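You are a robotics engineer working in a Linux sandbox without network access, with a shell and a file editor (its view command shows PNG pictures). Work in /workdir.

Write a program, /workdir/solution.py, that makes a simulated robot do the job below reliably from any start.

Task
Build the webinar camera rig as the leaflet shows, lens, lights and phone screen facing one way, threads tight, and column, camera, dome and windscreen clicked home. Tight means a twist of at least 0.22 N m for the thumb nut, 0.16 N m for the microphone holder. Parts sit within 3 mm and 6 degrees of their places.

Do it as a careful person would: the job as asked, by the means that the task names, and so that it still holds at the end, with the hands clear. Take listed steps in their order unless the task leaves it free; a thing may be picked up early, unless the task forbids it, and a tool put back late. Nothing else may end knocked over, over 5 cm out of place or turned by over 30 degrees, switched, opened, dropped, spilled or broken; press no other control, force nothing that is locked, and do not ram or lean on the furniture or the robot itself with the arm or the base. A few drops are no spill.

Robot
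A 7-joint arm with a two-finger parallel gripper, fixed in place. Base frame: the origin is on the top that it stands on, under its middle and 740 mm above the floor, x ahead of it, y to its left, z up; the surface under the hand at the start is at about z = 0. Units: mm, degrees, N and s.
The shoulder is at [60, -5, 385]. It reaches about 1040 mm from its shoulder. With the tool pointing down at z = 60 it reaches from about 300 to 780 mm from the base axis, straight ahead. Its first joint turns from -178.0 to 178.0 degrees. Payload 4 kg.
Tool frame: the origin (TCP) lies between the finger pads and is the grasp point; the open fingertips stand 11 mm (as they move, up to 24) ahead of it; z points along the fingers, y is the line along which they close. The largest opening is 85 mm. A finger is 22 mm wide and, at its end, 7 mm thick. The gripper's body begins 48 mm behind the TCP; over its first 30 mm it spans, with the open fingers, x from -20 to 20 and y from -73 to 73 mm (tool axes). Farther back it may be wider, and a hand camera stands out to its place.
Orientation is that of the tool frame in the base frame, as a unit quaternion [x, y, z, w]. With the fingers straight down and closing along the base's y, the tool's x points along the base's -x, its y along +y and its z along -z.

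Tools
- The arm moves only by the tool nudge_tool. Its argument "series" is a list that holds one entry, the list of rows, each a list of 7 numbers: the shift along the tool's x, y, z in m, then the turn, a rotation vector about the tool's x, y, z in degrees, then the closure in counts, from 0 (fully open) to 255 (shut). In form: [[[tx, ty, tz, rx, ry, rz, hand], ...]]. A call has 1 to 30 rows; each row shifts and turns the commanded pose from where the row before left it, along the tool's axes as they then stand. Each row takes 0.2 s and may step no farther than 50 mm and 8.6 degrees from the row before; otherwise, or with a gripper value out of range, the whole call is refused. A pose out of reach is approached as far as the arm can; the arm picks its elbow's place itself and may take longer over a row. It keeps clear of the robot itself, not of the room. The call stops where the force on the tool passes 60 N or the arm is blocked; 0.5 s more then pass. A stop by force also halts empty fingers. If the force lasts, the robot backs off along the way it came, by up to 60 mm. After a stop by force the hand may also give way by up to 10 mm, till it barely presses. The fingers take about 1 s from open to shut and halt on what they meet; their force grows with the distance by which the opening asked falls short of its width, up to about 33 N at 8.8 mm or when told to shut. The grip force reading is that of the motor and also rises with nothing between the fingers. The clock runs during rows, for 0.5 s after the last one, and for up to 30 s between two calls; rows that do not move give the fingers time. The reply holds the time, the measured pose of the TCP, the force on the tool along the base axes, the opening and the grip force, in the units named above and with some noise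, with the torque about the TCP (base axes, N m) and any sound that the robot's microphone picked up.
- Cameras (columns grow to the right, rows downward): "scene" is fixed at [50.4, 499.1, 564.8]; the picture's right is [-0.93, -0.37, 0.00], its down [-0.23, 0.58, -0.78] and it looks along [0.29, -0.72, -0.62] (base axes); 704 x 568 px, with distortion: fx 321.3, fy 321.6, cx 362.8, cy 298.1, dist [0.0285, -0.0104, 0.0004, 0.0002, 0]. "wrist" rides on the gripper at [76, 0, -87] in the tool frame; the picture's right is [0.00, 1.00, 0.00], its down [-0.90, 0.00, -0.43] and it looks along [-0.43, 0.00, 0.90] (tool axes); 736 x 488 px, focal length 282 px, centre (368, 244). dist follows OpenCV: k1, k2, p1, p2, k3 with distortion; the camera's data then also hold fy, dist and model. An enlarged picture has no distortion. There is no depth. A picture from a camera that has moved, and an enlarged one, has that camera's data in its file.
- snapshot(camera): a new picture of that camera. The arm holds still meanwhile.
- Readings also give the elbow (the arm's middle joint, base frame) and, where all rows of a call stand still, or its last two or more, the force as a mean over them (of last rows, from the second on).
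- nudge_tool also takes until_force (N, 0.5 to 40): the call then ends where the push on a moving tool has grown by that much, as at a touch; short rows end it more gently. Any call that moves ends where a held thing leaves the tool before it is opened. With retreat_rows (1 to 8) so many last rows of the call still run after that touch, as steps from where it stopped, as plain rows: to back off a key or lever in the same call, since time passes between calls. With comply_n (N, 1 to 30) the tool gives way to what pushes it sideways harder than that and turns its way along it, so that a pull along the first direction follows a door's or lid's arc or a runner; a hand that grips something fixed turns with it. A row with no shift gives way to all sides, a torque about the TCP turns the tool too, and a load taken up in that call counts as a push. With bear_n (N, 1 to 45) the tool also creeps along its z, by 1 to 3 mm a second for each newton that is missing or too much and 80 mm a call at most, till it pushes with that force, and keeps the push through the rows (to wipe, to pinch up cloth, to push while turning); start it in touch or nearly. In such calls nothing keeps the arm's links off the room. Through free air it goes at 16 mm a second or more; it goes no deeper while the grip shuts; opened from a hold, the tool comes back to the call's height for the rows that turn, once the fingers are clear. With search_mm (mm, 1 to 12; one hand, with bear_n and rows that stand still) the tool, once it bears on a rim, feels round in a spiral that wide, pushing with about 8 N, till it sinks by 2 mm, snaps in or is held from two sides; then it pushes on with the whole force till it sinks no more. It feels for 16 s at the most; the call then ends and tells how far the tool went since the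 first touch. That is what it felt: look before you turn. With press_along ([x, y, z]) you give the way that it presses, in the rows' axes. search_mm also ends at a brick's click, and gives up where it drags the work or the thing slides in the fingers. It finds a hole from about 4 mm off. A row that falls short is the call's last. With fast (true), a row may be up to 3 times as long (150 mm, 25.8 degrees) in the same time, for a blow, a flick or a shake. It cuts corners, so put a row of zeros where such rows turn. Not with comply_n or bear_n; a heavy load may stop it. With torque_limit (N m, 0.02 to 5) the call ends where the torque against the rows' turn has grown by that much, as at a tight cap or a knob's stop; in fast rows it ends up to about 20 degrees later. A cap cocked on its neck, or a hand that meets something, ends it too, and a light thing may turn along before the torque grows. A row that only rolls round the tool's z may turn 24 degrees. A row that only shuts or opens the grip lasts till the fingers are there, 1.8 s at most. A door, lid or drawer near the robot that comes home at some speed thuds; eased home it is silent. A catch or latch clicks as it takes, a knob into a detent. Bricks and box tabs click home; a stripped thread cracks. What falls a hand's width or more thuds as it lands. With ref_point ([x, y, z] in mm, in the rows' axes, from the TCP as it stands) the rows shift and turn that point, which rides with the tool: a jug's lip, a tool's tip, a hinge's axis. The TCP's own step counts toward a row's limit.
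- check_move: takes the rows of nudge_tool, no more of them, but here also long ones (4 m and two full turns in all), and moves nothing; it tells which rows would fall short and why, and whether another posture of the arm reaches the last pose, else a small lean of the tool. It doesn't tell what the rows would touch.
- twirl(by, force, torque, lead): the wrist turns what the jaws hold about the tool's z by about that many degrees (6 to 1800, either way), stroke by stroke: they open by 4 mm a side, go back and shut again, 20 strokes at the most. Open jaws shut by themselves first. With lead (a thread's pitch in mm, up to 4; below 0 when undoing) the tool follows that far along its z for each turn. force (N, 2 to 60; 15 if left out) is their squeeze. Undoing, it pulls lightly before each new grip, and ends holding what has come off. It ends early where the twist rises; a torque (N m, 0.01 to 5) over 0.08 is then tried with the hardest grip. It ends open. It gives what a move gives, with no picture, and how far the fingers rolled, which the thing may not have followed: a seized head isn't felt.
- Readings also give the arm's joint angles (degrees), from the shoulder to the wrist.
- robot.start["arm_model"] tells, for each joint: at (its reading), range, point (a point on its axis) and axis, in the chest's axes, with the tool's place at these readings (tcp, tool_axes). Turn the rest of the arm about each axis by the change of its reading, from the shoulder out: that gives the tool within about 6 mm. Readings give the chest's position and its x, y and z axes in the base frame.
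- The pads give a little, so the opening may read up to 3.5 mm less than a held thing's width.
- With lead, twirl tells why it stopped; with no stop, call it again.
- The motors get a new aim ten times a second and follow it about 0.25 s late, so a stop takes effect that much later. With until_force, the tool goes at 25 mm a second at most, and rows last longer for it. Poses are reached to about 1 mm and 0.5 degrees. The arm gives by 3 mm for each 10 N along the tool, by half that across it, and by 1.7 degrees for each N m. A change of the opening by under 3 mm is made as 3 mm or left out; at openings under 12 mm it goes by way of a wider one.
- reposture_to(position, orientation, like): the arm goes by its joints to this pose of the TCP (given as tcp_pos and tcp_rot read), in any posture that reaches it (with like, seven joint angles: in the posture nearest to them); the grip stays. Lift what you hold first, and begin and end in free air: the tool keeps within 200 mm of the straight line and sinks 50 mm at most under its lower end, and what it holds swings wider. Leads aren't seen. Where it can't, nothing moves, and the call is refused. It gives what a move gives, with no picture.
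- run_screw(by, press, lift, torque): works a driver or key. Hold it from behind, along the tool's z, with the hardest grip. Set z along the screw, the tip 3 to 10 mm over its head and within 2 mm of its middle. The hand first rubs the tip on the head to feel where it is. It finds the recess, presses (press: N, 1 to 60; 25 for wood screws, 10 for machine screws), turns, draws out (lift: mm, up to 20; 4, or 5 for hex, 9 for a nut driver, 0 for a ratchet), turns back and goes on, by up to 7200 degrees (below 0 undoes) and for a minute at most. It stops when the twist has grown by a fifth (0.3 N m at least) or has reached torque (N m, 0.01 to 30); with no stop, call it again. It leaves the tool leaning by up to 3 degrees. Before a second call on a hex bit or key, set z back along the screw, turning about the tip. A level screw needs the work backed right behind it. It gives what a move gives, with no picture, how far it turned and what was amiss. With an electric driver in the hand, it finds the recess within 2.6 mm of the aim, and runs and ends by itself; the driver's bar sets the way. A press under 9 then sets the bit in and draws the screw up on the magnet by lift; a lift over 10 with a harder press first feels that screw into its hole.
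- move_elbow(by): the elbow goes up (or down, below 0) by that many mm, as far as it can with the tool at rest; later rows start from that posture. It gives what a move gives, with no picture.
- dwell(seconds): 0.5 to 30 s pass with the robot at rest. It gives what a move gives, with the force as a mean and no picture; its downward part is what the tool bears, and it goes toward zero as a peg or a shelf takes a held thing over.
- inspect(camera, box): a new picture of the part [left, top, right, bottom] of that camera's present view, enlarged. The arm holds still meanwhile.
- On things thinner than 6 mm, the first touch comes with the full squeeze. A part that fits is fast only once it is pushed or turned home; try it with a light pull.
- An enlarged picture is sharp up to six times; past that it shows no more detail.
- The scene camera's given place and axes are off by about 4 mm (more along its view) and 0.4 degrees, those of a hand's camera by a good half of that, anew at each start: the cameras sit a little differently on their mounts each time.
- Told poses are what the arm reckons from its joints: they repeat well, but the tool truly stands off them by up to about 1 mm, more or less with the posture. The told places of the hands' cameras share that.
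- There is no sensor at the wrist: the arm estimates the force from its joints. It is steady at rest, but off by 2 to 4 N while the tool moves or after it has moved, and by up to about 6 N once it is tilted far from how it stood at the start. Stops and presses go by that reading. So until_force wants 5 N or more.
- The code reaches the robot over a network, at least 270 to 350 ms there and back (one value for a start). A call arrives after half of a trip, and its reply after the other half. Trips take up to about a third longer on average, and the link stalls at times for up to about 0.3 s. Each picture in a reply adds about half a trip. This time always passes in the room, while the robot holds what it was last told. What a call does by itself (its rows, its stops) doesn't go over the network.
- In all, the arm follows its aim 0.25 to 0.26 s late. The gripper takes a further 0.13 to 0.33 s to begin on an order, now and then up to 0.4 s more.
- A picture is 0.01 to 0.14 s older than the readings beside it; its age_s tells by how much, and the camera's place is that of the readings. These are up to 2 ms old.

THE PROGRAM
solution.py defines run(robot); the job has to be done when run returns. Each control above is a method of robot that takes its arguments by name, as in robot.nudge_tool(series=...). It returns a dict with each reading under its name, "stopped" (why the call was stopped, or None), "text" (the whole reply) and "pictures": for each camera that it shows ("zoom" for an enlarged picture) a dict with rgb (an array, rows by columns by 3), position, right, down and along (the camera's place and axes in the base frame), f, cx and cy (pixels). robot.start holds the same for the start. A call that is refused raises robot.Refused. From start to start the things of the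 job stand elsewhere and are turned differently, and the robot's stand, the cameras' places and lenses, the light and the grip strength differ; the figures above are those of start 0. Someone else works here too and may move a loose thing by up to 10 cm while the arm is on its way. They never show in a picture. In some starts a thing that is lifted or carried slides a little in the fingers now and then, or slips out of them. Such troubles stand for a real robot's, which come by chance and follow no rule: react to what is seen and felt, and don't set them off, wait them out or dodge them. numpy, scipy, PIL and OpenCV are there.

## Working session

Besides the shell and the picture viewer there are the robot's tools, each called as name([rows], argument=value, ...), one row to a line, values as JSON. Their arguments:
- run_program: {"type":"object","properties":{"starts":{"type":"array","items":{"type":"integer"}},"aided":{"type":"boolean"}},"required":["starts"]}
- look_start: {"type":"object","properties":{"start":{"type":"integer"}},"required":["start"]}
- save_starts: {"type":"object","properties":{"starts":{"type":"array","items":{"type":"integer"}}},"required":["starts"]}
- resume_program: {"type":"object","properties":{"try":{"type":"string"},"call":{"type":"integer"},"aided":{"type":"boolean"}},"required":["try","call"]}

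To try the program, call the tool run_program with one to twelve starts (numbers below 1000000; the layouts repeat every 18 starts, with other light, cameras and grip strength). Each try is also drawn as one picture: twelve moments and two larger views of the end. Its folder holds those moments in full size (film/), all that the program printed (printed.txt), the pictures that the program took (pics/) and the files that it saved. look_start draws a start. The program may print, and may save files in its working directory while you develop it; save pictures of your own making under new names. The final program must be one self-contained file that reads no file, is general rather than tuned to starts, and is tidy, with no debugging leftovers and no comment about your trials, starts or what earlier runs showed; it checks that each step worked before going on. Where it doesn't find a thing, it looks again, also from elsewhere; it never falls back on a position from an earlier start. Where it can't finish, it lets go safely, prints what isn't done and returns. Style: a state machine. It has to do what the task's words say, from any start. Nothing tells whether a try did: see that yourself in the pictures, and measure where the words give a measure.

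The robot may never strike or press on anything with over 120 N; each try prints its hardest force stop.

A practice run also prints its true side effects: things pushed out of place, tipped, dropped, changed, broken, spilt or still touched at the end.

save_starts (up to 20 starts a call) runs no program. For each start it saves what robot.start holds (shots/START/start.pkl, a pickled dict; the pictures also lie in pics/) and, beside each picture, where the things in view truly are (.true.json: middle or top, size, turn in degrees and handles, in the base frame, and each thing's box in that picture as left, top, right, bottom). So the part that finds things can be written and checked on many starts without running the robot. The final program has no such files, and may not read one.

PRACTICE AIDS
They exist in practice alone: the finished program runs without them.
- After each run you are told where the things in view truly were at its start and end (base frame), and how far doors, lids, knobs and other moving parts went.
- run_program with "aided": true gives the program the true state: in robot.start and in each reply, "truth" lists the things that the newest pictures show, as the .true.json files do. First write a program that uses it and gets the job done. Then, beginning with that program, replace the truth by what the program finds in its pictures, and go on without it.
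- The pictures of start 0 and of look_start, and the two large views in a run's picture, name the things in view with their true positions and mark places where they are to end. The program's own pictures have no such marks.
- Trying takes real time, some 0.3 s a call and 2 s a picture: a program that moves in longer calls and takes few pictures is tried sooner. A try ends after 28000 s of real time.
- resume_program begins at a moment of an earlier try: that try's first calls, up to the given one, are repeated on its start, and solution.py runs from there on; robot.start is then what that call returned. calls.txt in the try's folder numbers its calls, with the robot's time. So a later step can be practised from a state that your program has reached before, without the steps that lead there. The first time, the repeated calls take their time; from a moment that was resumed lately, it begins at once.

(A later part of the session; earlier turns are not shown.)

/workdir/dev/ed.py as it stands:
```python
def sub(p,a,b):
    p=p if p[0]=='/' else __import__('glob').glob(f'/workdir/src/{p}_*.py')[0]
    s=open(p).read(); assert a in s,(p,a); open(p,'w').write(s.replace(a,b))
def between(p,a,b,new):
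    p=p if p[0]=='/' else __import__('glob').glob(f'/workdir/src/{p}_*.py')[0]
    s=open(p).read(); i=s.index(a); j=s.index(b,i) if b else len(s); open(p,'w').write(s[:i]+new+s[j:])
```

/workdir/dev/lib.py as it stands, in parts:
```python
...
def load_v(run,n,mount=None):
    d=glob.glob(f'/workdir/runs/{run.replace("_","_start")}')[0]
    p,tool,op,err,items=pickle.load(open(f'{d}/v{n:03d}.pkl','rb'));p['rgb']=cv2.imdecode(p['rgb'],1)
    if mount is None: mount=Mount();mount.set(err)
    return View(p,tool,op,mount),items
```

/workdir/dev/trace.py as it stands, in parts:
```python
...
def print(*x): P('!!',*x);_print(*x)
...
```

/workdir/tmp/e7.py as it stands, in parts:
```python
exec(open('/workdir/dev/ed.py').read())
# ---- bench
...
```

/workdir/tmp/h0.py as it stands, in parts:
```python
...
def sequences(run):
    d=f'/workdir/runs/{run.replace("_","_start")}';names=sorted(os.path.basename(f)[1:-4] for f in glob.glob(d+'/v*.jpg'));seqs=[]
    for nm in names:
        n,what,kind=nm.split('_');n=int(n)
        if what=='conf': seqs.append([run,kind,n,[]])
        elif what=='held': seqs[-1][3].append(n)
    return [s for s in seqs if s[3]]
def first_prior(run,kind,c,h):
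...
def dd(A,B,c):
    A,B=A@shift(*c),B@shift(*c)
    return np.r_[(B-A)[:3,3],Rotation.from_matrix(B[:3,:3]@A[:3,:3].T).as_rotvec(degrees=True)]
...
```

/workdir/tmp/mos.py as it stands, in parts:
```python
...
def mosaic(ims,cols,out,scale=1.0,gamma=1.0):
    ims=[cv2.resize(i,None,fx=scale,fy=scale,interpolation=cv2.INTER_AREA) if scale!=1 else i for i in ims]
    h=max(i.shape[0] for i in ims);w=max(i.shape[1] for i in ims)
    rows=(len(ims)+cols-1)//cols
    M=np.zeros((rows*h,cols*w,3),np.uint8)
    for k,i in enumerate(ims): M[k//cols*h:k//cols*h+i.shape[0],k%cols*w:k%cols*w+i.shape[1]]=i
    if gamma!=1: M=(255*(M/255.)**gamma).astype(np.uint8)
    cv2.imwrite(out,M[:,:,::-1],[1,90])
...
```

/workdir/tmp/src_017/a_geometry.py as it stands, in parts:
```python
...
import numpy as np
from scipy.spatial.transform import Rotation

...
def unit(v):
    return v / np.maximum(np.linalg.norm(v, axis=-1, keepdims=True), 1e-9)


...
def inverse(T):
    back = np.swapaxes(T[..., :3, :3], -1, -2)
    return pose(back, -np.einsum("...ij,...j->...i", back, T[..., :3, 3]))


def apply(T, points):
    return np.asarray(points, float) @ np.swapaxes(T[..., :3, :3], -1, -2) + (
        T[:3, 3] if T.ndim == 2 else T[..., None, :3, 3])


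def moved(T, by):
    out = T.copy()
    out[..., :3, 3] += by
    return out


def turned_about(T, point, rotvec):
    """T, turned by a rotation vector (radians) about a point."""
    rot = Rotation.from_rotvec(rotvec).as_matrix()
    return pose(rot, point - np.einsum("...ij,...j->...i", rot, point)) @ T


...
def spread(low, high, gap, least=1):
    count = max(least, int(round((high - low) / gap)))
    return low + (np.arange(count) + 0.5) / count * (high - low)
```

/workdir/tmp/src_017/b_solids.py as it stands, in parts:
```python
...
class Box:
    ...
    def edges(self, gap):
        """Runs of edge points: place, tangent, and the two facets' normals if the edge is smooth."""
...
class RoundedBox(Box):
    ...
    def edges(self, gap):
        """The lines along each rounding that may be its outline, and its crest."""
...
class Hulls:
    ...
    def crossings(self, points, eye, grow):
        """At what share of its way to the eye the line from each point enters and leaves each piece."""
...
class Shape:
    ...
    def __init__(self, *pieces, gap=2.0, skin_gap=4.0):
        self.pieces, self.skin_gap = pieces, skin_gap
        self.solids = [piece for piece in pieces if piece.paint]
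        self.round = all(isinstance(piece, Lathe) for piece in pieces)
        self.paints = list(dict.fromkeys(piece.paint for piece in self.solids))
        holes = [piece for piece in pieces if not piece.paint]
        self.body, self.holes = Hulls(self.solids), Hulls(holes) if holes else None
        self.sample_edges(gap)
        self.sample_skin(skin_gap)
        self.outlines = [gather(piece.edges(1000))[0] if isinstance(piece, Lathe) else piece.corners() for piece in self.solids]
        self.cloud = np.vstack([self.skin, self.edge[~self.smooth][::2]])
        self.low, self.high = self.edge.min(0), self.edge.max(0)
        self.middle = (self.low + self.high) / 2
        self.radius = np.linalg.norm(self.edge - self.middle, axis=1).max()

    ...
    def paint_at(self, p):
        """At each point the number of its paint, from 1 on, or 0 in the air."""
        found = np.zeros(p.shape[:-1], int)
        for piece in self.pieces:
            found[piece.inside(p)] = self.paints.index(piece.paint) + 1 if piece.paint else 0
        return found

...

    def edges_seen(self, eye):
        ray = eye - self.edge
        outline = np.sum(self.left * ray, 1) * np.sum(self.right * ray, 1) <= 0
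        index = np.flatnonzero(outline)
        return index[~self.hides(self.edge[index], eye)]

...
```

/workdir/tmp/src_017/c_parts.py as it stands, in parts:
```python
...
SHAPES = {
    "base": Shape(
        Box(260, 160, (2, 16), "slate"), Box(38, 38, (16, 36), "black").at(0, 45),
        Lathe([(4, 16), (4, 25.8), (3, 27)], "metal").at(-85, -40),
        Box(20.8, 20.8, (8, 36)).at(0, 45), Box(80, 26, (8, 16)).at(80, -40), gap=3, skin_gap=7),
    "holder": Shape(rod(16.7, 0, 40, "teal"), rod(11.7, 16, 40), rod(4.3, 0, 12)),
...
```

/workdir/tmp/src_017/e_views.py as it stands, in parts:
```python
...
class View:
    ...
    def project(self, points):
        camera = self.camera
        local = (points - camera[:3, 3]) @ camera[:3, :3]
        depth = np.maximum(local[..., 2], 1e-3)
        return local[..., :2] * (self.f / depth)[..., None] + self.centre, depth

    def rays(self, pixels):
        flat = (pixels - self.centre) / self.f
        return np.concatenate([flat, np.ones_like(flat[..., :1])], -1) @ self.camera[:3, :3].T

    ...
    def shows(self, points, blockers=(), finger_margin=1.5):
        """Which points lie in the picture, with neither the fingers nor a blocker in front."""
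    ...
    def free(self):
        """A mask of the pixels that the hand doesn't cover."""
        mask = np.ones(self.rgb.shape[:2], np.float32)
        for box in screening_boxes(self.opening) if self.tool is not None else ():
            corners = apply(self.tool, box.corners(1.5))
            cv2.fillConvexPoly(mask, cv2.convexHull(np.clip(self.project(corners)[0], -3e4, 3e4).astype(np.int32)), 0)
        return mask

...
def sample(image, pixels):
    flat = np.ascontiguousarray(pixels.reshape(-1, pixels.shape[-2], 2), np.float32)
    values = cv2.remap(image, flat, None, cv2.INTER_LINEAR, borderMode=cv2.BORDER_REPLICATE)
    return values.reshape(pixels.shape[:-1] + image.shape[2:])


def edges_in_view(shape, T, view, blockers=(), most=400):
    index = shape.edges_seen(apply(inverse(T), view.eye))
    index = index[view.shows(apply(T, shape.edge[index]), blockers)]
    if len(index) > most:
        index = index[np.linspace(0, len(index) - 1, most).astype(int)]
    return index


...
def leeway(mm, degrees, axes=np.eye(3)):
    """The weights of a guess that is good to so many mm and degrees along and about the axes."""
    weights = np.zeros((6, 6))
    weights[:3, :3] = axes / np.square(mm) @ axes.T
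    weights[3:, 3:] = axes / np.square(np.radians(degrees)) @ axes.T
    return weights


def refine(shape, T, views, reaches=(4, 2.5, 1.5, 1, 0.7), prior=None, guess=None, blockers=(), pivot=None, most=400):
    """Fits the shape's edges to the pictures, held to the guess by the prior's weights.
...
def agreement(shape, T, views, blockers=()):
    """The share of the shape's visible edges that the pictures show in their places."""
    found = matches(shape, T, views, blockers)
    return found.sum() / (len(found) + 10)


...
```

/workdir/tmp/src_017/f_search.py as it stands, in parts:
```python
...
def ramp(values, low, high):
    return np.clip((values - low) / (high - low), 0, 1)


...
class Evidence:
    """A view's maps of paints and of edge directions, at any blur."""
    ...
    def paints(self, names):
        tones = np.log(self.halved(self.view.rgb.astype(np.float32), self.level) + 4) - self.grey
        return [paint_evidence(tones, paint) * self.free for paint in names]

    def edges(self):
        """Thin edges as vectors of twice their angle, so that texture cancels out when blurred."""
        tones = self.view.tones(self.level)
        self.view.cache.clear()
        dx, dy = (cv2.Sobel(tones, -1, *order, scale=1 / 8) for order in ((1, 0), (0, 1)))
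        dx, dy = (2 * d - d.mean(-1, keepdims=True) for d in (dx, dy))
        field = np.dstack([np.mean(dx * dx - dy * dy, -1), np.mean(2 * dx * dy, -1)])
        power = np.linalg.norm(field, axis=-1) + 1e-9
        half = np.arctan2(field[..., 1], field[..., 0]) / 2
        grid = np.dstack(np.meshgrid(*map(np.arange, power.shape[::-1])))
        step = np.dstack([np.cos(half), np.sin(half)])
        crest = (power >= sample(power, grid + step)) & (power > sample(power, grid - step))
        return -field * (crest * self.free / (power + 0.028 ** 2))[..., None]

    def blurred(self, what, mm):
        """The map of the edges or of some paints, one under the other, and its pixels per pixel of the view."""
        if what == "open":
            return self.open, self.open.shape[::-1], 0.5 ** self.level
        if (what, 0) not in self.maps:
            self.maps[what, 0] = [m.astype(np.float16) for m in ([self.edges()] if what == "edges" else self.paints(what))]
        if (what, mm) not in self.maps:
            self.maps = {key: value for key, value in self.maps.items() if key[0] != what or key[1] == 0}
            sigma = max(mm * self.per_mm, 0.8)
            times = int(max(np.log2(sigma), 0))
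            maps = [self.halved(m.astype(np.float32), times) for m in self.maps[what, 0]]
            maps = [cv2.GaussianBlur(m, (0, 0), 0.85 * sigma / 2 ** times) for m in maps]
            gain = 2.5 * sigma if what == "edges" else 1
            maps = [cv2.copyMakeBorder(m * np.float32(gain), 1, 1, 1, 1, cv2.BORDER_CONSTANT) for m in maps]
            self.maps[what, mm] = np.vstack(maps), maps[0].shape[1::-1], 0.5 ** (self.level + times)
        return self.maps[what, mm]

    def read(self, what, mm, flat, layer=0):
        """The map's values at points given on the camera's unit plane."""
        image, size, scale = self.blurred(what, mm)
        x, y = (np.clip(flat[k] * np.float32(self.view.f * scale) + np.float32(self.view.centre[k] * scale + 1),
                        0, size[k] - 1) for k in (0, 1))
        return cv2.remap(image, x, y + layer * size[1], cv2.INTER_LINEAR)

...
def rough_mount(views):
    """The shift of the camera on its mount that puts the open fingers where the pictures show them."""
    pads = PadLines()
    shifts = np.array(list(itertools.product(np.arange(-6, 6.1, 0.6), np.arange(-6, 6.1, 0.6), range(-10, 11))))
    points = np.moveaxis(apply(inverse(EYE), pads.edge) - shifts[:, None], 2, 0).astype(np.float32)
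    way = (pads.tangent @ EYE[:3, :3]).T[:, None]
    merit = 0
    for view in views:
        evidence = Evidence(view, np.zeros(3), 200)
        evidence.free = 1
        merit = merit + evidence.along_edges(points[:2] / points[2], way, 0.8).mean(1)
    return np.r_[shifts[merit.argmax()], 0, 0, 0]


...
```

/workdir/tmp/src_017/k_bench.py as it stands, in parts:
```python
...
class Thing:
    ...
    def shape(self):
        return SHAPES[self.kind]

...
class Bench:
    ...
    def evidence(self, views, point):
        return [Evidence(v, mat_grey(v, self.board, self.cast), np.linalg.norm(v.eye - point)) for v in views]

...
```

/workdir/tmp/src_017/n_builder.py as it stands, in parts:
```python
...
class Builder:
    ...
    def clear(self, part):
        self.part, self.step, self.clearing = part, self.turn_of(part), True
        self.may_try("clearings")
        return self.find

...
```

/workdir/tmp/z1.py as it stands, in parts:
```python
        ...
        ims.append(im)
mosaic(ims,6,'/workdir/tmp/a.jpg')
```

```bash
cd /workdir && python3 - <<'E'
exec(open('dev/ed.py').read())
sub('a','from scipy.spatial.transform import Rotation','from scipy.spatial import KDTree\nfrom scipy.spatial.transform import Rotation')
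sub('b','self.pieces, self.skin_gap = pieces, skin_gap','self.pieces, self.gap, self.skin_gap = pieces, gap, skin_gap')
sub('b','''    def edges_seen(self, eye):
        ray = eye - self.edge''','''    def hits(self, points, eye):
        """Where the lines from the eye to the points meet the shape, and whether they do so well within its outline."""
        enter, leave = self.body.crossings(points, eye, -0.7)
        share = np.where(enter < leave, leave, -1).max(1)
        places = points + share[:, None] * (eye - points)
        return places, (share > 0) & (self.paint_at(places) > 0)

    def edges_seen(self, eye):
        ray = eye - self.edge''')
sub('f','''        self.view.cache.clear()
''','''        self.view.cache.clear()
''')
sub('f','''        return -field * (crest * self.free / (power + 0.028 ** 2))[..., None]
''','''        return -field * (crest / (power + 0.028 ** 2))[..., None]

    @functools.cached_property
    def crests(self):
        """The pixels that lie on edges, and the vectors of these."""
        field = self.edges()
        rows, columns = np.nonzero(np.linalg.norm(field, axis=-1) > 0.15)
        return np.column_stack([columns, rows]) * 2.0 ** self.level, field[rows, columns]

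    def account(self, shape, T, blockers=()):
        """How many mm of the picture's edges a pose explains, less those that would run across its faces."""
        view, index = self.view, edges_in_view(shape, T, self.view, blockers, 2000)
        if len(index) < 6:
            return 0.0
        runs = shape.edge[index, None] + shape.tangent[index, None] * spread(-0.5, 0.5, 1 / 7)[:, None] * shape.gap
        runs, depth = view.project(apply(T, runs))
        (pixels, field), per_mm = self.crests, view.f / np.median(depth)
        near = np.all((pixels > runs.min((0, 1)) - per_mm) & (pixels < runs.max((0, 1)) + per_mm), 1)
        pixels, field = pixels[near], field[near]
        gap, nearest = KDTree(runs.reshape(-1, 2)).query(pixels)
        gap, (dx, dy) = gap / per_mm, unit(runs[:, -1] - runs[:, 0])[nearest // 7].T
        explained = np.maximum(field[:, 0] * (dx * dx - dy * dy) + field[:, 1] * 2 * dx * dy, 0) * ramp(gap, 1.0, 0.4)
        back = inverse(T)
        places, on_face = shape.hits(apply(back, view.eye + 2 * depth.max() * view.rays(pixels)), apply(back, view.eye))
        on_face[on_face] = view.shows(apply(T, places[on_face]), blockers)
        crossing = np.sum(field ** 2, 1) * on_face * ramp(gap, 0.7, 1.3)
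        return (explained.sum() - crossing.sum()) * 2 ** self.level / per_mm
''')
sub('f','''([self.edges()] if what == "edges" else self.paints(what))]''','''(
                [self.edges() * self.free[..., None]] if what == "edges" else self.paints(what))]''')
sub('f','evidence.free = 1','evidence.free = np.ones_like(evidence.free)')
E
cat > tmp/h2.py <<'E'
exec(open('/workdir/tmp/h0.py').read())
def cands(shape,T,e):
    view, axes = e.view, e.view.tool[:3, :3]
    pads, closing = apply(view.tool, 10 * Z), axes[:, 1]
    down = unit(closing * closing[2] - Z + 0.05 * axes[:, 2])
    pivot = apply(inverse(T), pads)
    stay=refine(shape,T,[view],(1.5,1,.7),leeway([.5,.4,.5],[1,1,1],axes),pivot=pivot)
    starts = [T] + [moved(T, mm * down) for mm in (3, 6, 10, -3)]
    starts += [turned_about(T, pads, np.radians(degrees) * closing) for degrees in (6, -6, 14, -14)]
    prior=leeway([2,.4,2],[1.5,5,1.5],axes)
    return [stay]+[refine(shape,refine(shape,S,[view],(4,2.5,1.5),prior,pivot=pivot,most=150),[view],(1,.7),prior,pivot=pivot) for S in starts]
out=[]
for r in sys.argv[1].split(','):
  for run,kind,c,hs in sequences('017_'+r):
    if kind in('diffuser','phone'): hs=hs[:3]
    held=first_prior(run,kind,c,hs[0]);sh=SHAPES[kind]
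    for h in hs[:4]:
        v,it=load_v(run,h);T=v.tool@held;e=Evidence(v,np.zeros(3),np.linalg.norm(v.eye-apply(T,sh.middle)))
        C=cands(sh,T,e);t=time.time();A=np.array([e.account(sh,x) for x in C]);t=time.time()-t;b=A.argmax()
        d=dd(inverse(v.tool)@C[0],inverse(v.tool)@C[b],sh.middle);d0=dd(held,inverse(v.tool)@C[0],sh.middle)
        far=np.linalg.norm(d[:3])>1.2 or np.linalg.norm(d[3:])>2.5
        if far: print(run,kind,h,f'stay {A[0]:.0f} best {A[b]:.0f} agr {agreement(sh,C[0],[v]):.2f} {agreement(sh,C[b],[v]):.2f}',d.round(1),f'{t:.2f}s')
        held=inverse(v.tool)@(C[b] if A[b]>A[0]*1.15+8 else C[0])
E
(OMP_NUM_THREADS=1 timeout 550 python3 tmp/h2.py 36,37,38 > tmp/o1.txt 2>&1 & OMP_NUM_THREADS=1 timeout 550 python3 tmp/h2.py 39,40,41 > tmp/o2.txt 2>&1; wait); cat tmp/o1.txt tmp/o2.txt | sed -E 's/ +/ /g'
```

```text
017_36 column 18 stay 93 best 105 agr 0.57 0.69 [ 0.1 0. -2.7 0. -3.7 0. ] 0.12s
017_36 column 19 stay 40 best 67 agr 0.61 0.70 [ 1.4 -0. 1.5 0.1 1.8 -0. ] 0.14s
017_36 column 23 stay 125 best 130 agr 0.76 0.86 [ 1.1 -0.1 -3.6 0. -1.6 0.1] 0.09s
017_36 washer 38 stay 80 best 80 agr 0.80 0.76 [-0.8 0. 1.1 -0.1 -0.4 0. ] 0.02s
017_36 nut 45 stay 95 best 99 agr 0.79 0.83 [-1.3 0.1 1.7 -0.3 -0.3 0. ] 0.03s
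017_36 nut 46 stay 83 best 91 agr 0.76 0.82 [-1.4 0. 1.8 -0.2 -0.2 -0. ] 0.04s
017_36 camera 54 stay -34 best -10 agr 0.74 0.59 [ 0.1 -0. -0.5 0.3 3.1 -0.1] 0.15s
017_36 camera 58 stay -39 best 8 agr 0.63 0.63 [ 0.5 0.1 -1. -0.2 4. -0.3] 0.13s
017_36 camera 59 stay 29 best 30 agr 0.65 0.74 [ 0.5 0. -0.7 -0. -3. -0.1] 0.09s
017_36 light 78 stay -413 best 36 agr 0.53 0.80 [ 0.9 -0.1 0.9 0.1 -4.5 0.2] 0.10s
017_36 light 79 stay -556 best 34 agr 0.43 0.77 [-5.7 0.1 2.3 -0.3 -0.8 -0.3] 0.10s
017_36 light 86 stay 33 best 81 agr 0.79 0.81 [-1. -0.4 1.4 -0. -0.4 0.1] 0.18s
017_36 light 92 stay 120 best 189 agr 0.71 0.85 [-0.8 -0.1 2.1 -0.8 0.3 -0.5] 0.11s
017_36 light 97 stay 25 best 199 agr 0.57 0.79 [-1.5 -1.6 2.7 2.2 -0.1 1. ] 0.06s
017_36 light 98 stay 188 best 209 agr 0.74 0.81 [ 0.6 0.3 -1.1 -0.3 0.2 -0.2] 0.07s
017_36 diffuser 102 stay 79 best 79 agr 0.83 0.79 [ 0.4 0. 4.3 0. 3. -0. ] 0.03s
017_36 diffuser 103 stay 77 best 83 agr 0.82 0.79 [ 4.8 0.1 -1.3 0.1 4.6 -0.3] 0.02s
017_36 diffuser 107 stay 89 best 92 agr 0.75 0.75 [ 6.2 0. -0.8 -0.2 7.2 0. ] 0.03s
017_36 diffuser 108 stay 80 best 87 agr 0.82 0.82 [ 4.5 0. -1.7 -0.1 4.4 -0.1] 0.02s
017_36 diffuser 109 stay 76 best 87 agr 0.82 0.82 [ 4.8 0.1 -1.5 0.1 4.9 -0.3] 0.02s
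017_37 column 13 stay 84 best 86 agr 0.79 0.86 [ 0.7 -0. -1.9 -0.3 -0.3 -0.1] 0.13s
017_37 column 16 stay 62 best 93 agr 0.75 0.84 [-0.9 0.1 -1. -0.6 -1.1 -0.3] 0.09s
017_37 crossbar 21 stay -703 best -204 agr 0.79 0.91 [-1. 0. 0.8 0.6 0.1 -0.3] 0.65s
017_37 washer 34 stay 83 best 84 agr 0.82 0.81 [ 1.1 -0. -1.6 0.1 0. -0. ] 0.03s
017_37 dome 58 stay 25 best 25 agr 0.77 0.84 [ 1.4 -0. -2. -0. 0. -0. ] 0.02s
017_37 dome 60 stay -55 best -41 agr 0.50 0.51 [ 0.2 -0.2 -0.9 0.2 5.6 -2.5] 0.03s
017_37 dome 61 stay -57 best -31 agr 0.47 0.46 [ 0.8 0.2 -1. -0.3 11.1 -0.8] 0.03s
017_37 light 72 stay -41 best -40 agr 0.83 0.89 [ 0.7 0.4 -0.9 -0.3 -2.7 -1.4] 0.17s
017_37 light 73 stay 54 best 62 agr 0.85 0.86 [ 0.2 -0. 0.5 0.5 2.6 0.5] 0.12s
017_37 light 87 stay -644 best -462 agr 0.63 0.83 [ 2.1 -0.3 3.6 0.6 -0.1 0.3] 0.28s
017_37 light 94 stay 42 best 45 agr 0.78 0.79 [ 0.3 -0.4 -1.5 1.3 -2. 0.8] 0.04s
017_37 light 95 stay 44 best 48 agr 0.74 0.74 [ 0.8 0.1 -2.2 -0.3 -2.8 -0.2] 0.03s
017_37 light 96 stay 42 best 47 agr 0.75 0.75 [ 0.7 0.1 -2.2 -0.2 -2.9 -0.2] 0.02s
017_37 light 97 stay 42 best 46 agr 0.76 0.76 [ 0.6 0. -2. -0.1 -2.9 -0.1] 0.02s
017_37 light 108 stay -874 best -419 agr 0.46 0.71 [-1.3 0.2 -1.3 -0.5 1.6 1.6] 0.19s
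017_37 diffuser 114 stay 77 best 78 agr 0.82 0.73 [ 6.5 0.1 -2. -0.1 6.8 -0. ] 0.03s
017_37 diffuser 125 stay 82 best 82 agr 0.84 0.87 [ 0.8 -0.1 -3.1 0. -0.8 0.2] 0.03s
017_37 diffuser 126 stay 85 best 90 agr 0.83 0.82 [ 4.5 -0. -1.7 -0.1 4.3 0.1] 0.02s
017_37 diffuser 132 stay 49 best 64 agr 0.66 0.68 [ 1.1 0.1 -8.2 -0. 2. -0. ] 0.03s
017_37 diffuser 133 stay 62 best 68 agr 0.71 0.78 [ 1.8 0.2 -10.7 0.2 1.7 -0.4] 0.02s
017_37 diffuser 134 stay 43 best 71 agr 0.54 0.64 [ 0.8 -0.3 -5.4 0.5 1.3 0.2] 0.02s
017_38 column 25 stay 121 best 123 agr 0.78 0.84 [-0.4 0.6 0.2 -3.5 -0.2 -2. ] 0.07s
017_38 washer 35 stay -9 best 64 agr 0.30 0.69 [-0.6 0.1 -2.7 -0.9 0.8 -0. ] 0.02s
017_38 dome 58 stay -27 best -20 agr 0.60 0.57 [-0.7 0.8 0.9 5.4 -0.6 4.1] 0.02s
017_38 dome 59 stay -24 best -16 agr 0.44 0.64 [ 0.7 -0.8 -0.9 3.7 -1.4 3.5] 0.02s
017_38 dome 65 stay -47 best -45 agr 0.45 0.27 [10.3 -0.3 0.4 0.7 1.3 1. ] 0.03s
017_38 light 79 stay 21 best 29 agr 0.82 0.88 [-1. -0.1 1.1 -0.1 -0.2 0.1] 0.19s
017_38 diffuser 90 stay 96 best 118 agr 0.85 0.76 [ 2.2 0.4 -5.8 -0.5 -0.8 -0.2] 0.03s
017_38 diffuser 91 stay 83 best 91 agr 0.87 0.86 [ 3.8 -0.1 2.5 -0.2 5.8 0.5] 0.02s
017_38 diffuser 92 stay 87 best 88 agr 0.82 0.83 [ 0.5 0. -1.2 0. -0.1 -0. ] 0.02s
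017_38 diffuser 96 stay 84 best 114 agr 0.83 0.77 [ 6.5 0.4 -3.2 -0.7 6.1 0. ] 0.03s
017_38 diffuser 97 stay 89 best 90 agr 0.83 0.73 [ 1.3 -0. 4.3 -0.1 3.9 0.1] 0.02s
017_38 cradle 111 stay 275 best 309 agr 0.80 0.89 [-0.9 0.2 1.1 0.4 -0.3 0.5] 0.09s
017_38 cradle 112 stay 266 best 311 agr 0.79 0.89 [-0.8 0.2 1. 0.6 -0.5 0.6] 0.09s
017_38 cradle 135 stay -17 best 43 agr 0.81 0.79 [-0.7 0.1 0.9 0.2 -2.8 0.1] 0.14s
017_38 cradle 138 stay 113 best 132 agr 0.83 0.76 [-0.1 0.1 -0.6 1.4 -3.3 0.6] 0.05s
017_38 cradle 149 stay -11 best 113 agr 0.85 0.79 [-0.3 -0. 0.6 -0.4 -2.6 -0.2] 0.08s
017_38 cradle 152 stay 104 best 113 agr 0.83 0.72 [-0.2 0.1 -0.2 2.1 -2.9 0.9] 0.10s
017_38 cradle 173 stay 371 best 381 agr 0.85 0.70 [ -0.5 0.1 -4. 0.9 -10.5 0.6] 0.04s
017_38 cradle 179 stay 371 best 376 agr 0.80 0.81 [ 0.5 -0.1 -1.2 -0.4 -1.3 -0.3] 0.06s
017_38 cradle 180 stay 373 best 378 agr 0.81 0.87 [ 0.9 -0.1 -1.1 -0.4 0. -0.3] 0.04s
017_38 cradle 181 stay 364 best 383 agr 0.82 0.87 [ 1.1 -0. -1.3 -0.5 0.1 -0.4] 0.04s
017_38 cradle 182 stay 395 best 404 agr 0.82 0.81 [ 0.6 0. -1.2 -0.6 -1.3 -0.6] 0.06s
017_39 nut 31 stay 112 best 117 agr 0.82 0.83 [-1.2 -0. 1.5 0. -0.2 0. ] 0.03s
017_39 nut 32 stay 61 best 67 agr 0.80 0.82 [-1.2 -0. 1.5 0.1 -0.1 0. ] 0.04s
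017_39 camera 40 stay -53 best -26 agr 0.73 0.61 [-0.5 -0. 0.7 0.4 4.9 0.2] 0.15s
017_39 camera 41 stay 12 best 21 agr 0.63 0.71 [ 0.6 0.1 -1. -0.1 -3.2 -0.1] 0.08s
017_39 dome 47 stay 2 best 10 agr 0.82 0.84 [ 1.1 0. -1.6 0.1 0. -0.1] 0.02s
017_39 light 69 stay -19 best -18 agr 0.84 0.47 [-11.3 1.3 -2.1 -2.2 -8.9 -1.4] 0.18s
017_39 light 74 stay 38 best 43 agr 0.67 0.72 [-1.8 0.4 1.6 -1.6 -4.3 -0.5] 0.03s
017_39 light 75 stay 39 best 41 agr 0.68 0.72 [-1.7 -0.2 1.8 -1. -3.8 0.4] 0.03s
017_39 diffuser 79 stay 92 best 101 agr 0.83 0.77 [ 5. -0.1 -1.4 -0.3 5.1 0.5] 0.03s
017_39 diffuser 80 stay 89 best 98 agr 0.83 0.83 [ 2.8 -0.1 2.2 -0.2 4.5 0.4] 0.03s
017_39 diffuser 81 stay 93 best 96 agr 0.85 0.76 [ 3.2 -0.1 -1.5 -0. 2.9 0.2] 0.03s
017_39 diffuser 96 stay 85 best 90 agr 0.85 0.86 [ 1.6 -0. -3.9 -0. -0.5 -0.1] 0.03s
017_39 diffuser 97 stay 91 best 92 agr 0.87 0.86 [ 2.4 0. -1.5 0.1 1.9 -0. ] 0.02s
017_39 diffuser 103 stay 44 best 47 agr 0.55 0.65 [ 0.8 0.8 -2.8 -1.2 -0.3 -0.4] 0.03s
017_39 diffuser 104 stay 45 best 54 agr 0.54 0.29 [-0.5 -0.7 13.6 1.7 -5.4 -0.1] 0.02s
017_39 diffuser 105 stay 50 best 56 agr 0.70 0.73 [-3.5 -0.1 -9.4 -0.1 -6.5 0.2] 0.02s
017_40 holder 4 stay 78 best 88 agr 0.84 0.86 [-0.8 -0. 0.9 -0. -0.1 -0.3] 0.02s
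017_40 crossbar 22 stay -545 best -16 agr 0.80 0.90 [-0.9 0. 0.9 0.3 0.1 -0.1] 0.67s
017_40 nut 36 stay 74 best 78 agr 0.74 0.76 [-1.1 0. 1.6 -0.2 0.3 -0.1] 0.03s
017_40 nut 37 stay 93 best 96 agr 0.80 0.81 [-1.2 0. 1.7 -0.1 0.1 -0. ] 0.05s
017_40 light 83 stay 77 best 118 agr 0.75 0.88 [-0.7 0.3 0.1 -1.9 -1.2 -2.2] 0.13s
017_40 light 93 stay -121 best -96 agr 0.76 0.71 [-0.7 -0.1 0.4 -2. 0.2 -1.7] 0.14s
017_40 light 99 stay -127 best -79 agr 0.66 0.78 [-0.9 0.1 1.4 -0.3 0.4 -0.1] 0.21s
017_40 light 105 stay 253 best 286 agr 0.85 0.82 [-1.2 -0. 1.5 0. -0.2 0.1] 0.07s
017_40 light 106 stay 266 best 293 agr 0.83 0.79 [-1.1 -0. 1.4 0.1 -0.2 0.1] 0.07s
017_40 diffuser 110 stay 82 best 85 agr 0.84 0.84 [ 1.8 -0.2 -2.2 0.1 0.8 0.3] 0.03s
017_40 diffuser 111 stay 81 best 87 agr 0.83 0.81 [ 4.4 0.6 -2. -0.7 4.1 -0.7] 0.02s
017_40 diffuser 115 stay 88 best 92 agr 0.81 0.82 [ 4.3 0.1 -3.9 -0. 2.7 -0.1] 0.03s
017_40 cradle 122 stay 306 best 314 agr 0.87 0.87 [ 0.7 -0. -1.2 -0. -1.9 0. ] 0.05s
017_40 cradle 123 stay 242 best 251 agr 0.85 0.84 [ 0.8 -0. -1.8 0.1 -4.4 0.1] 0.05s
017_40 cradle 145 stay 345 best 357 agr 0.78 0.75 [-1.7 0.6 1.6 -1.3 -1. -1.2] 0.03s
017_40 cradle 155 stay 239 best 251 agr 0.82 0.91 [-0.9 0. 1.1 0. 0. 0. ] 0.11s
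017_40 cradle 156 stay 216 best 230 agr 0.84 0.91 [-0.9 0. 0.9 -0. -0.2 -0. ] 0.14s
017_40 cradle 157 stay 213 best 217 agr 0.85 0.91 [-0.9 -0. 0.9 -0.2 -0.3 -0.2] 0.14s
017_40 cradle 167 stay 107 best 211 agr 0.74 0.83 [-0.5 0.2 1.2 0. -1.6 0.1] 0.04s
017_40 microphone 177 stay -7 best -5 agr 0.68 0.77 [ 0.6 0.2 -1.4 0.3 0.2 -0.2] 0.03s
017_40 phone 182 stay -53 best 140 agr 0.15 0.34 [-1.1 1.9 3.7 -3.1 0.6 -1.3] 0.04s
017_40 phone 183 stay 135 best 138 agr 0.33 0.34 [ 0.3 -0. -1.4 0. -0. -0. ] 0.04s
017_40 phone 184 stay 66 best 86 agr 0.17 0.42 [-2.6 -0.7 -2.4 0.6 -3.7 0.1] 0.04s
017_40 phone 197 stay -414 best -386 agr 0.67 0.65 [ 3.1 0.8 -2.2 -0.3 0.2 -0.1] 0.15s
017_40 phone 198 stay 105 best 123 agr 0.60 0.58 [-0.9 -0. -0.9 -0.1 -0.1 -0.2] 0.05s
017_41 light 5 stay -787 best -455 agr 0.35 0.50 [ 2.2 -0.5 10.3 1.9 5.9 2.1] 0.17s
017_41 light 6 stay -392 best -65 agr 0.52 0.76 [ 1.1 0.5 1. -2.1 4.7 -1.8] 0.18s
017_41 column 10 stay -16 best 19 agr 0.66 0.62 [-1.9 -0.3 -4.6 1.3 -5.6 0.2] 0.14s
017_41 column 11 stay 89 best 90 agr 0.63 0.65 [ 0.3 0.1 -1.2 -0.1 -0.3 -0.1] 0.11s
017_41 holder 16 stay -14 best 109 agr 0.33 0.82 [ 0.8 0. -3.6 -0.3 1.3 0. ] 0.05s
017_41 column 25 stay 134 best 135 agr 0.87 0.87 [ 0.1 0. -1.4 -0.2 -1.3 -0.1] 0.10s
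017_41 column 26 stay 141 best 145 agr 0.86 0.88 [ 0.5 0.1 -1.3 -0.6 -1.1 -0.1] 0.09s
017_41 column 31 stay -127 best 0 agr 0.33 0.55 [-4.1 0.1 6.8 1.2 0.4 -0.5] 0.05s
017_41 column 32 stay -5 best 97 agr 0.48 0.58 [-4. 1.1 4.7 -1.4 -0.4 -0.8] 0.05s
017_41 nut 53 stay 87 best 93 agr 0.78 0.81 [-1.4 0. 1.7 -0. -0.3 -0. ] 0.02s
017_41 nut 54 stay 74 best 77 agr 0.78 0.81 [-1.3 0. 1.7 -0.2 -0.1 -0. ] 0.03s
017_41 camera 62 stay 32 best 45 agr 0.74 0.69 [-0.6 -0.3 1.1 0.6 0.6 0.4] 0.12s
017_41 camera 63 stay -15 best 16 agr 0.66 0.61 [-0.1 -0.1 0.1 -0. 4.5 0. ] 0.08s
017_41 dome 70 stay 36 best 36 agr 0.83 0.79 [-0.7 -0. 1.1 0.1 0. 0.1] 0.02s
017_41 light 77 stay -334 best -282 agr 0.73 0.85 [-0.8 -0.1 1.2 1. -0.5 0.9] 0.14s
017_41 light 90 stay -290 best -288 agr 0.83 0.83 [-0. -0.2 0.1 2.3 -1.7 1.7] 0.12s
017_41 diffuser 96 stay 82 best 86 agr 0.79 0.78 [ 1.7 0.3 0.5 -0. 2.5 -0.5] 0.03s
017_41 diffuser 97 stay 84 best 86 agr 0.79 0.73 [ 5.2 -0. -0.5 0.1 5.8 0. ] 0.02s
017_41 diffuser 98 stay 79 best 86 agr 0.78 0.85 [ 3.1 0.1 -8.7 0.3 -1.2 -0.4] 0.02s
017_41 diffuser 103 stay 86 best 118 agr 0.80 0.78 [ 5.3 -0.2 -3.6 0.8 4.3 -0.1] 0.03s
017_41 diffuser 104 stay 116 best 118 agr 0.72 0.71 [-1. -0.1 4.2 -0.4 1.1 0.8] 0.02s
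017_41 diffuser 128 stay 91 best 93 agr 0.80 0.80 [ 2.6 -0. -1.1 -0.1 2.5 0.1] 0.02s
017_41 diffuser 129 stay 84 best 85 agr 0.80 0.83 [ 2.8 -0. -8.3 -0.2 -1.4 0.1] 0.02s
```

```bash
cd /workdir && python3 - <<'E'
exec(open('dev/ed.py').read())
between('f','    def edges(self):','    def account(','''    def edges(self, over_grain=False):
        """Thin edges as vectors of twice their angle, so that texture cancels out when blurred."""
        tones = self.view.tones(self.level)
        self.view.cache.clear()
        dx, dy = (cv2.Sobel(tones, -1, *order, scale=1 / 8) for order in ((1, 0), (0, 1)))
        dx, dy = (2 * d - d.mean(-1, keepdims=True) for d in (dx, dy))
        field = np.dstack([np.mean(dx * dx - dy * dy, -1), np.mean(2 * dx * dy, -1)])
        power = np.linalg.norm(field, axis=-1) + 1e-9
        half = np.arctan2(field[..., 1], field[..., 0]) / 2
        grid = np.dstack(np.meshgrid(*map(np.arange, power.shape[::-1])))
        step = np.dstack([np.cos(half), np.sin(half)])
        crest = (power >= sample(power, grid + step)) & (power > sample(power, grid - step))
        if over_grain:
            slope = 2000 * np.sqrt(power)
            crest = crest * ramp(slope / np.maximum(cv2.medianBlur(np.uint8(np.minimum(slope, 255)), 21), 1), 2.2, 3.5)
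        return -field * (crest / (power + 0.028 ** 2))[..., None]

    @functools.cached_property
    def crests(self):
        """The pixels that lie on edges, and the vectors of these."""
        field = self.edges(over_grain=True)
        rows, columns = np.nonzero(np.linalg.norm(field, axis=-1) > 0.12)
        return np.column_stack([columns, rows]) * 2.0 ** self.level, field[rows, columns]

''')
E
cat > tmp/h3.py <<'E'
exec(open('/workdir/tmp/h0.py').read())
ims=[]
for a in sys.argv[1:]:
    r,h=a.split(':');v,it=load_v('017_'+r,int(h));k,T=it[0];sh=SHAPES[k]
    e=Evidence(v,np.zeros(3),np.linalg.norm(v.eye-apply(T,sh.middle)));p,f=e.crests
    im=(255*(v.rgb/255.)**.6).astype(np.uint8)
    for u,w in zip(p,np.linalg.norm(f,axis=1)): cv2.circle(im,(int(u[0]),int(u[1])),1,(255*w,0,255*(1-w)),-1)
    for u in v.project(apply(T,sh.edge[edges_in_view(sh,T,v,most=3000)]))[0]: cv2.circle(im,(int(u[0]),int(u[1])),2,(0,255,0),-1)
    s=min(480/im.shape[1],420/im.shape[0]);im=cv2.resize(im,None,fx=s,fy=s,interpolation=cv2.INTER_AREA);cv2.putText(im,f'{a} {e.account(sh,T):.0f} L{e.level}',(3,14),0,.5,(255,255,0));ims.append(im)
mosaic(ims,4,'/workdir/tmp/a.jpg')
E
OMP_NUM_THREADS=1 timeout 100 python3 tmp/h3.py 41:16 38:35 41:5 41:31 36:78 36:79 37:87 36:97 36:58 37:61 37:21 38:65
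```

```text
Traceback (most recent call last):
  File "/workdir/tmp/h3.py", line 7, in <module>
    for u,w in zip(p,np.linalg.norm(f,axis=1)): cv2.circle(im,(int(u[0]),int(u[1])),1,(255*w,0,255*(1-w)),-1)
                                                ~~~~~~~~~~^^^^^^^^^^^^^^^^^^^^^^^^^^^^^^^^^^^^^^^^^^^^^^^^^^^
cv2.error: OpenCV(4.12.0) :-1: error: (-5:Bad argument) in function 'circle'
> Overload resolution failed:
>  - Scalar value for argument 'color' is not numeric
>  - Scalar value for argument 'color' is not numeric
```

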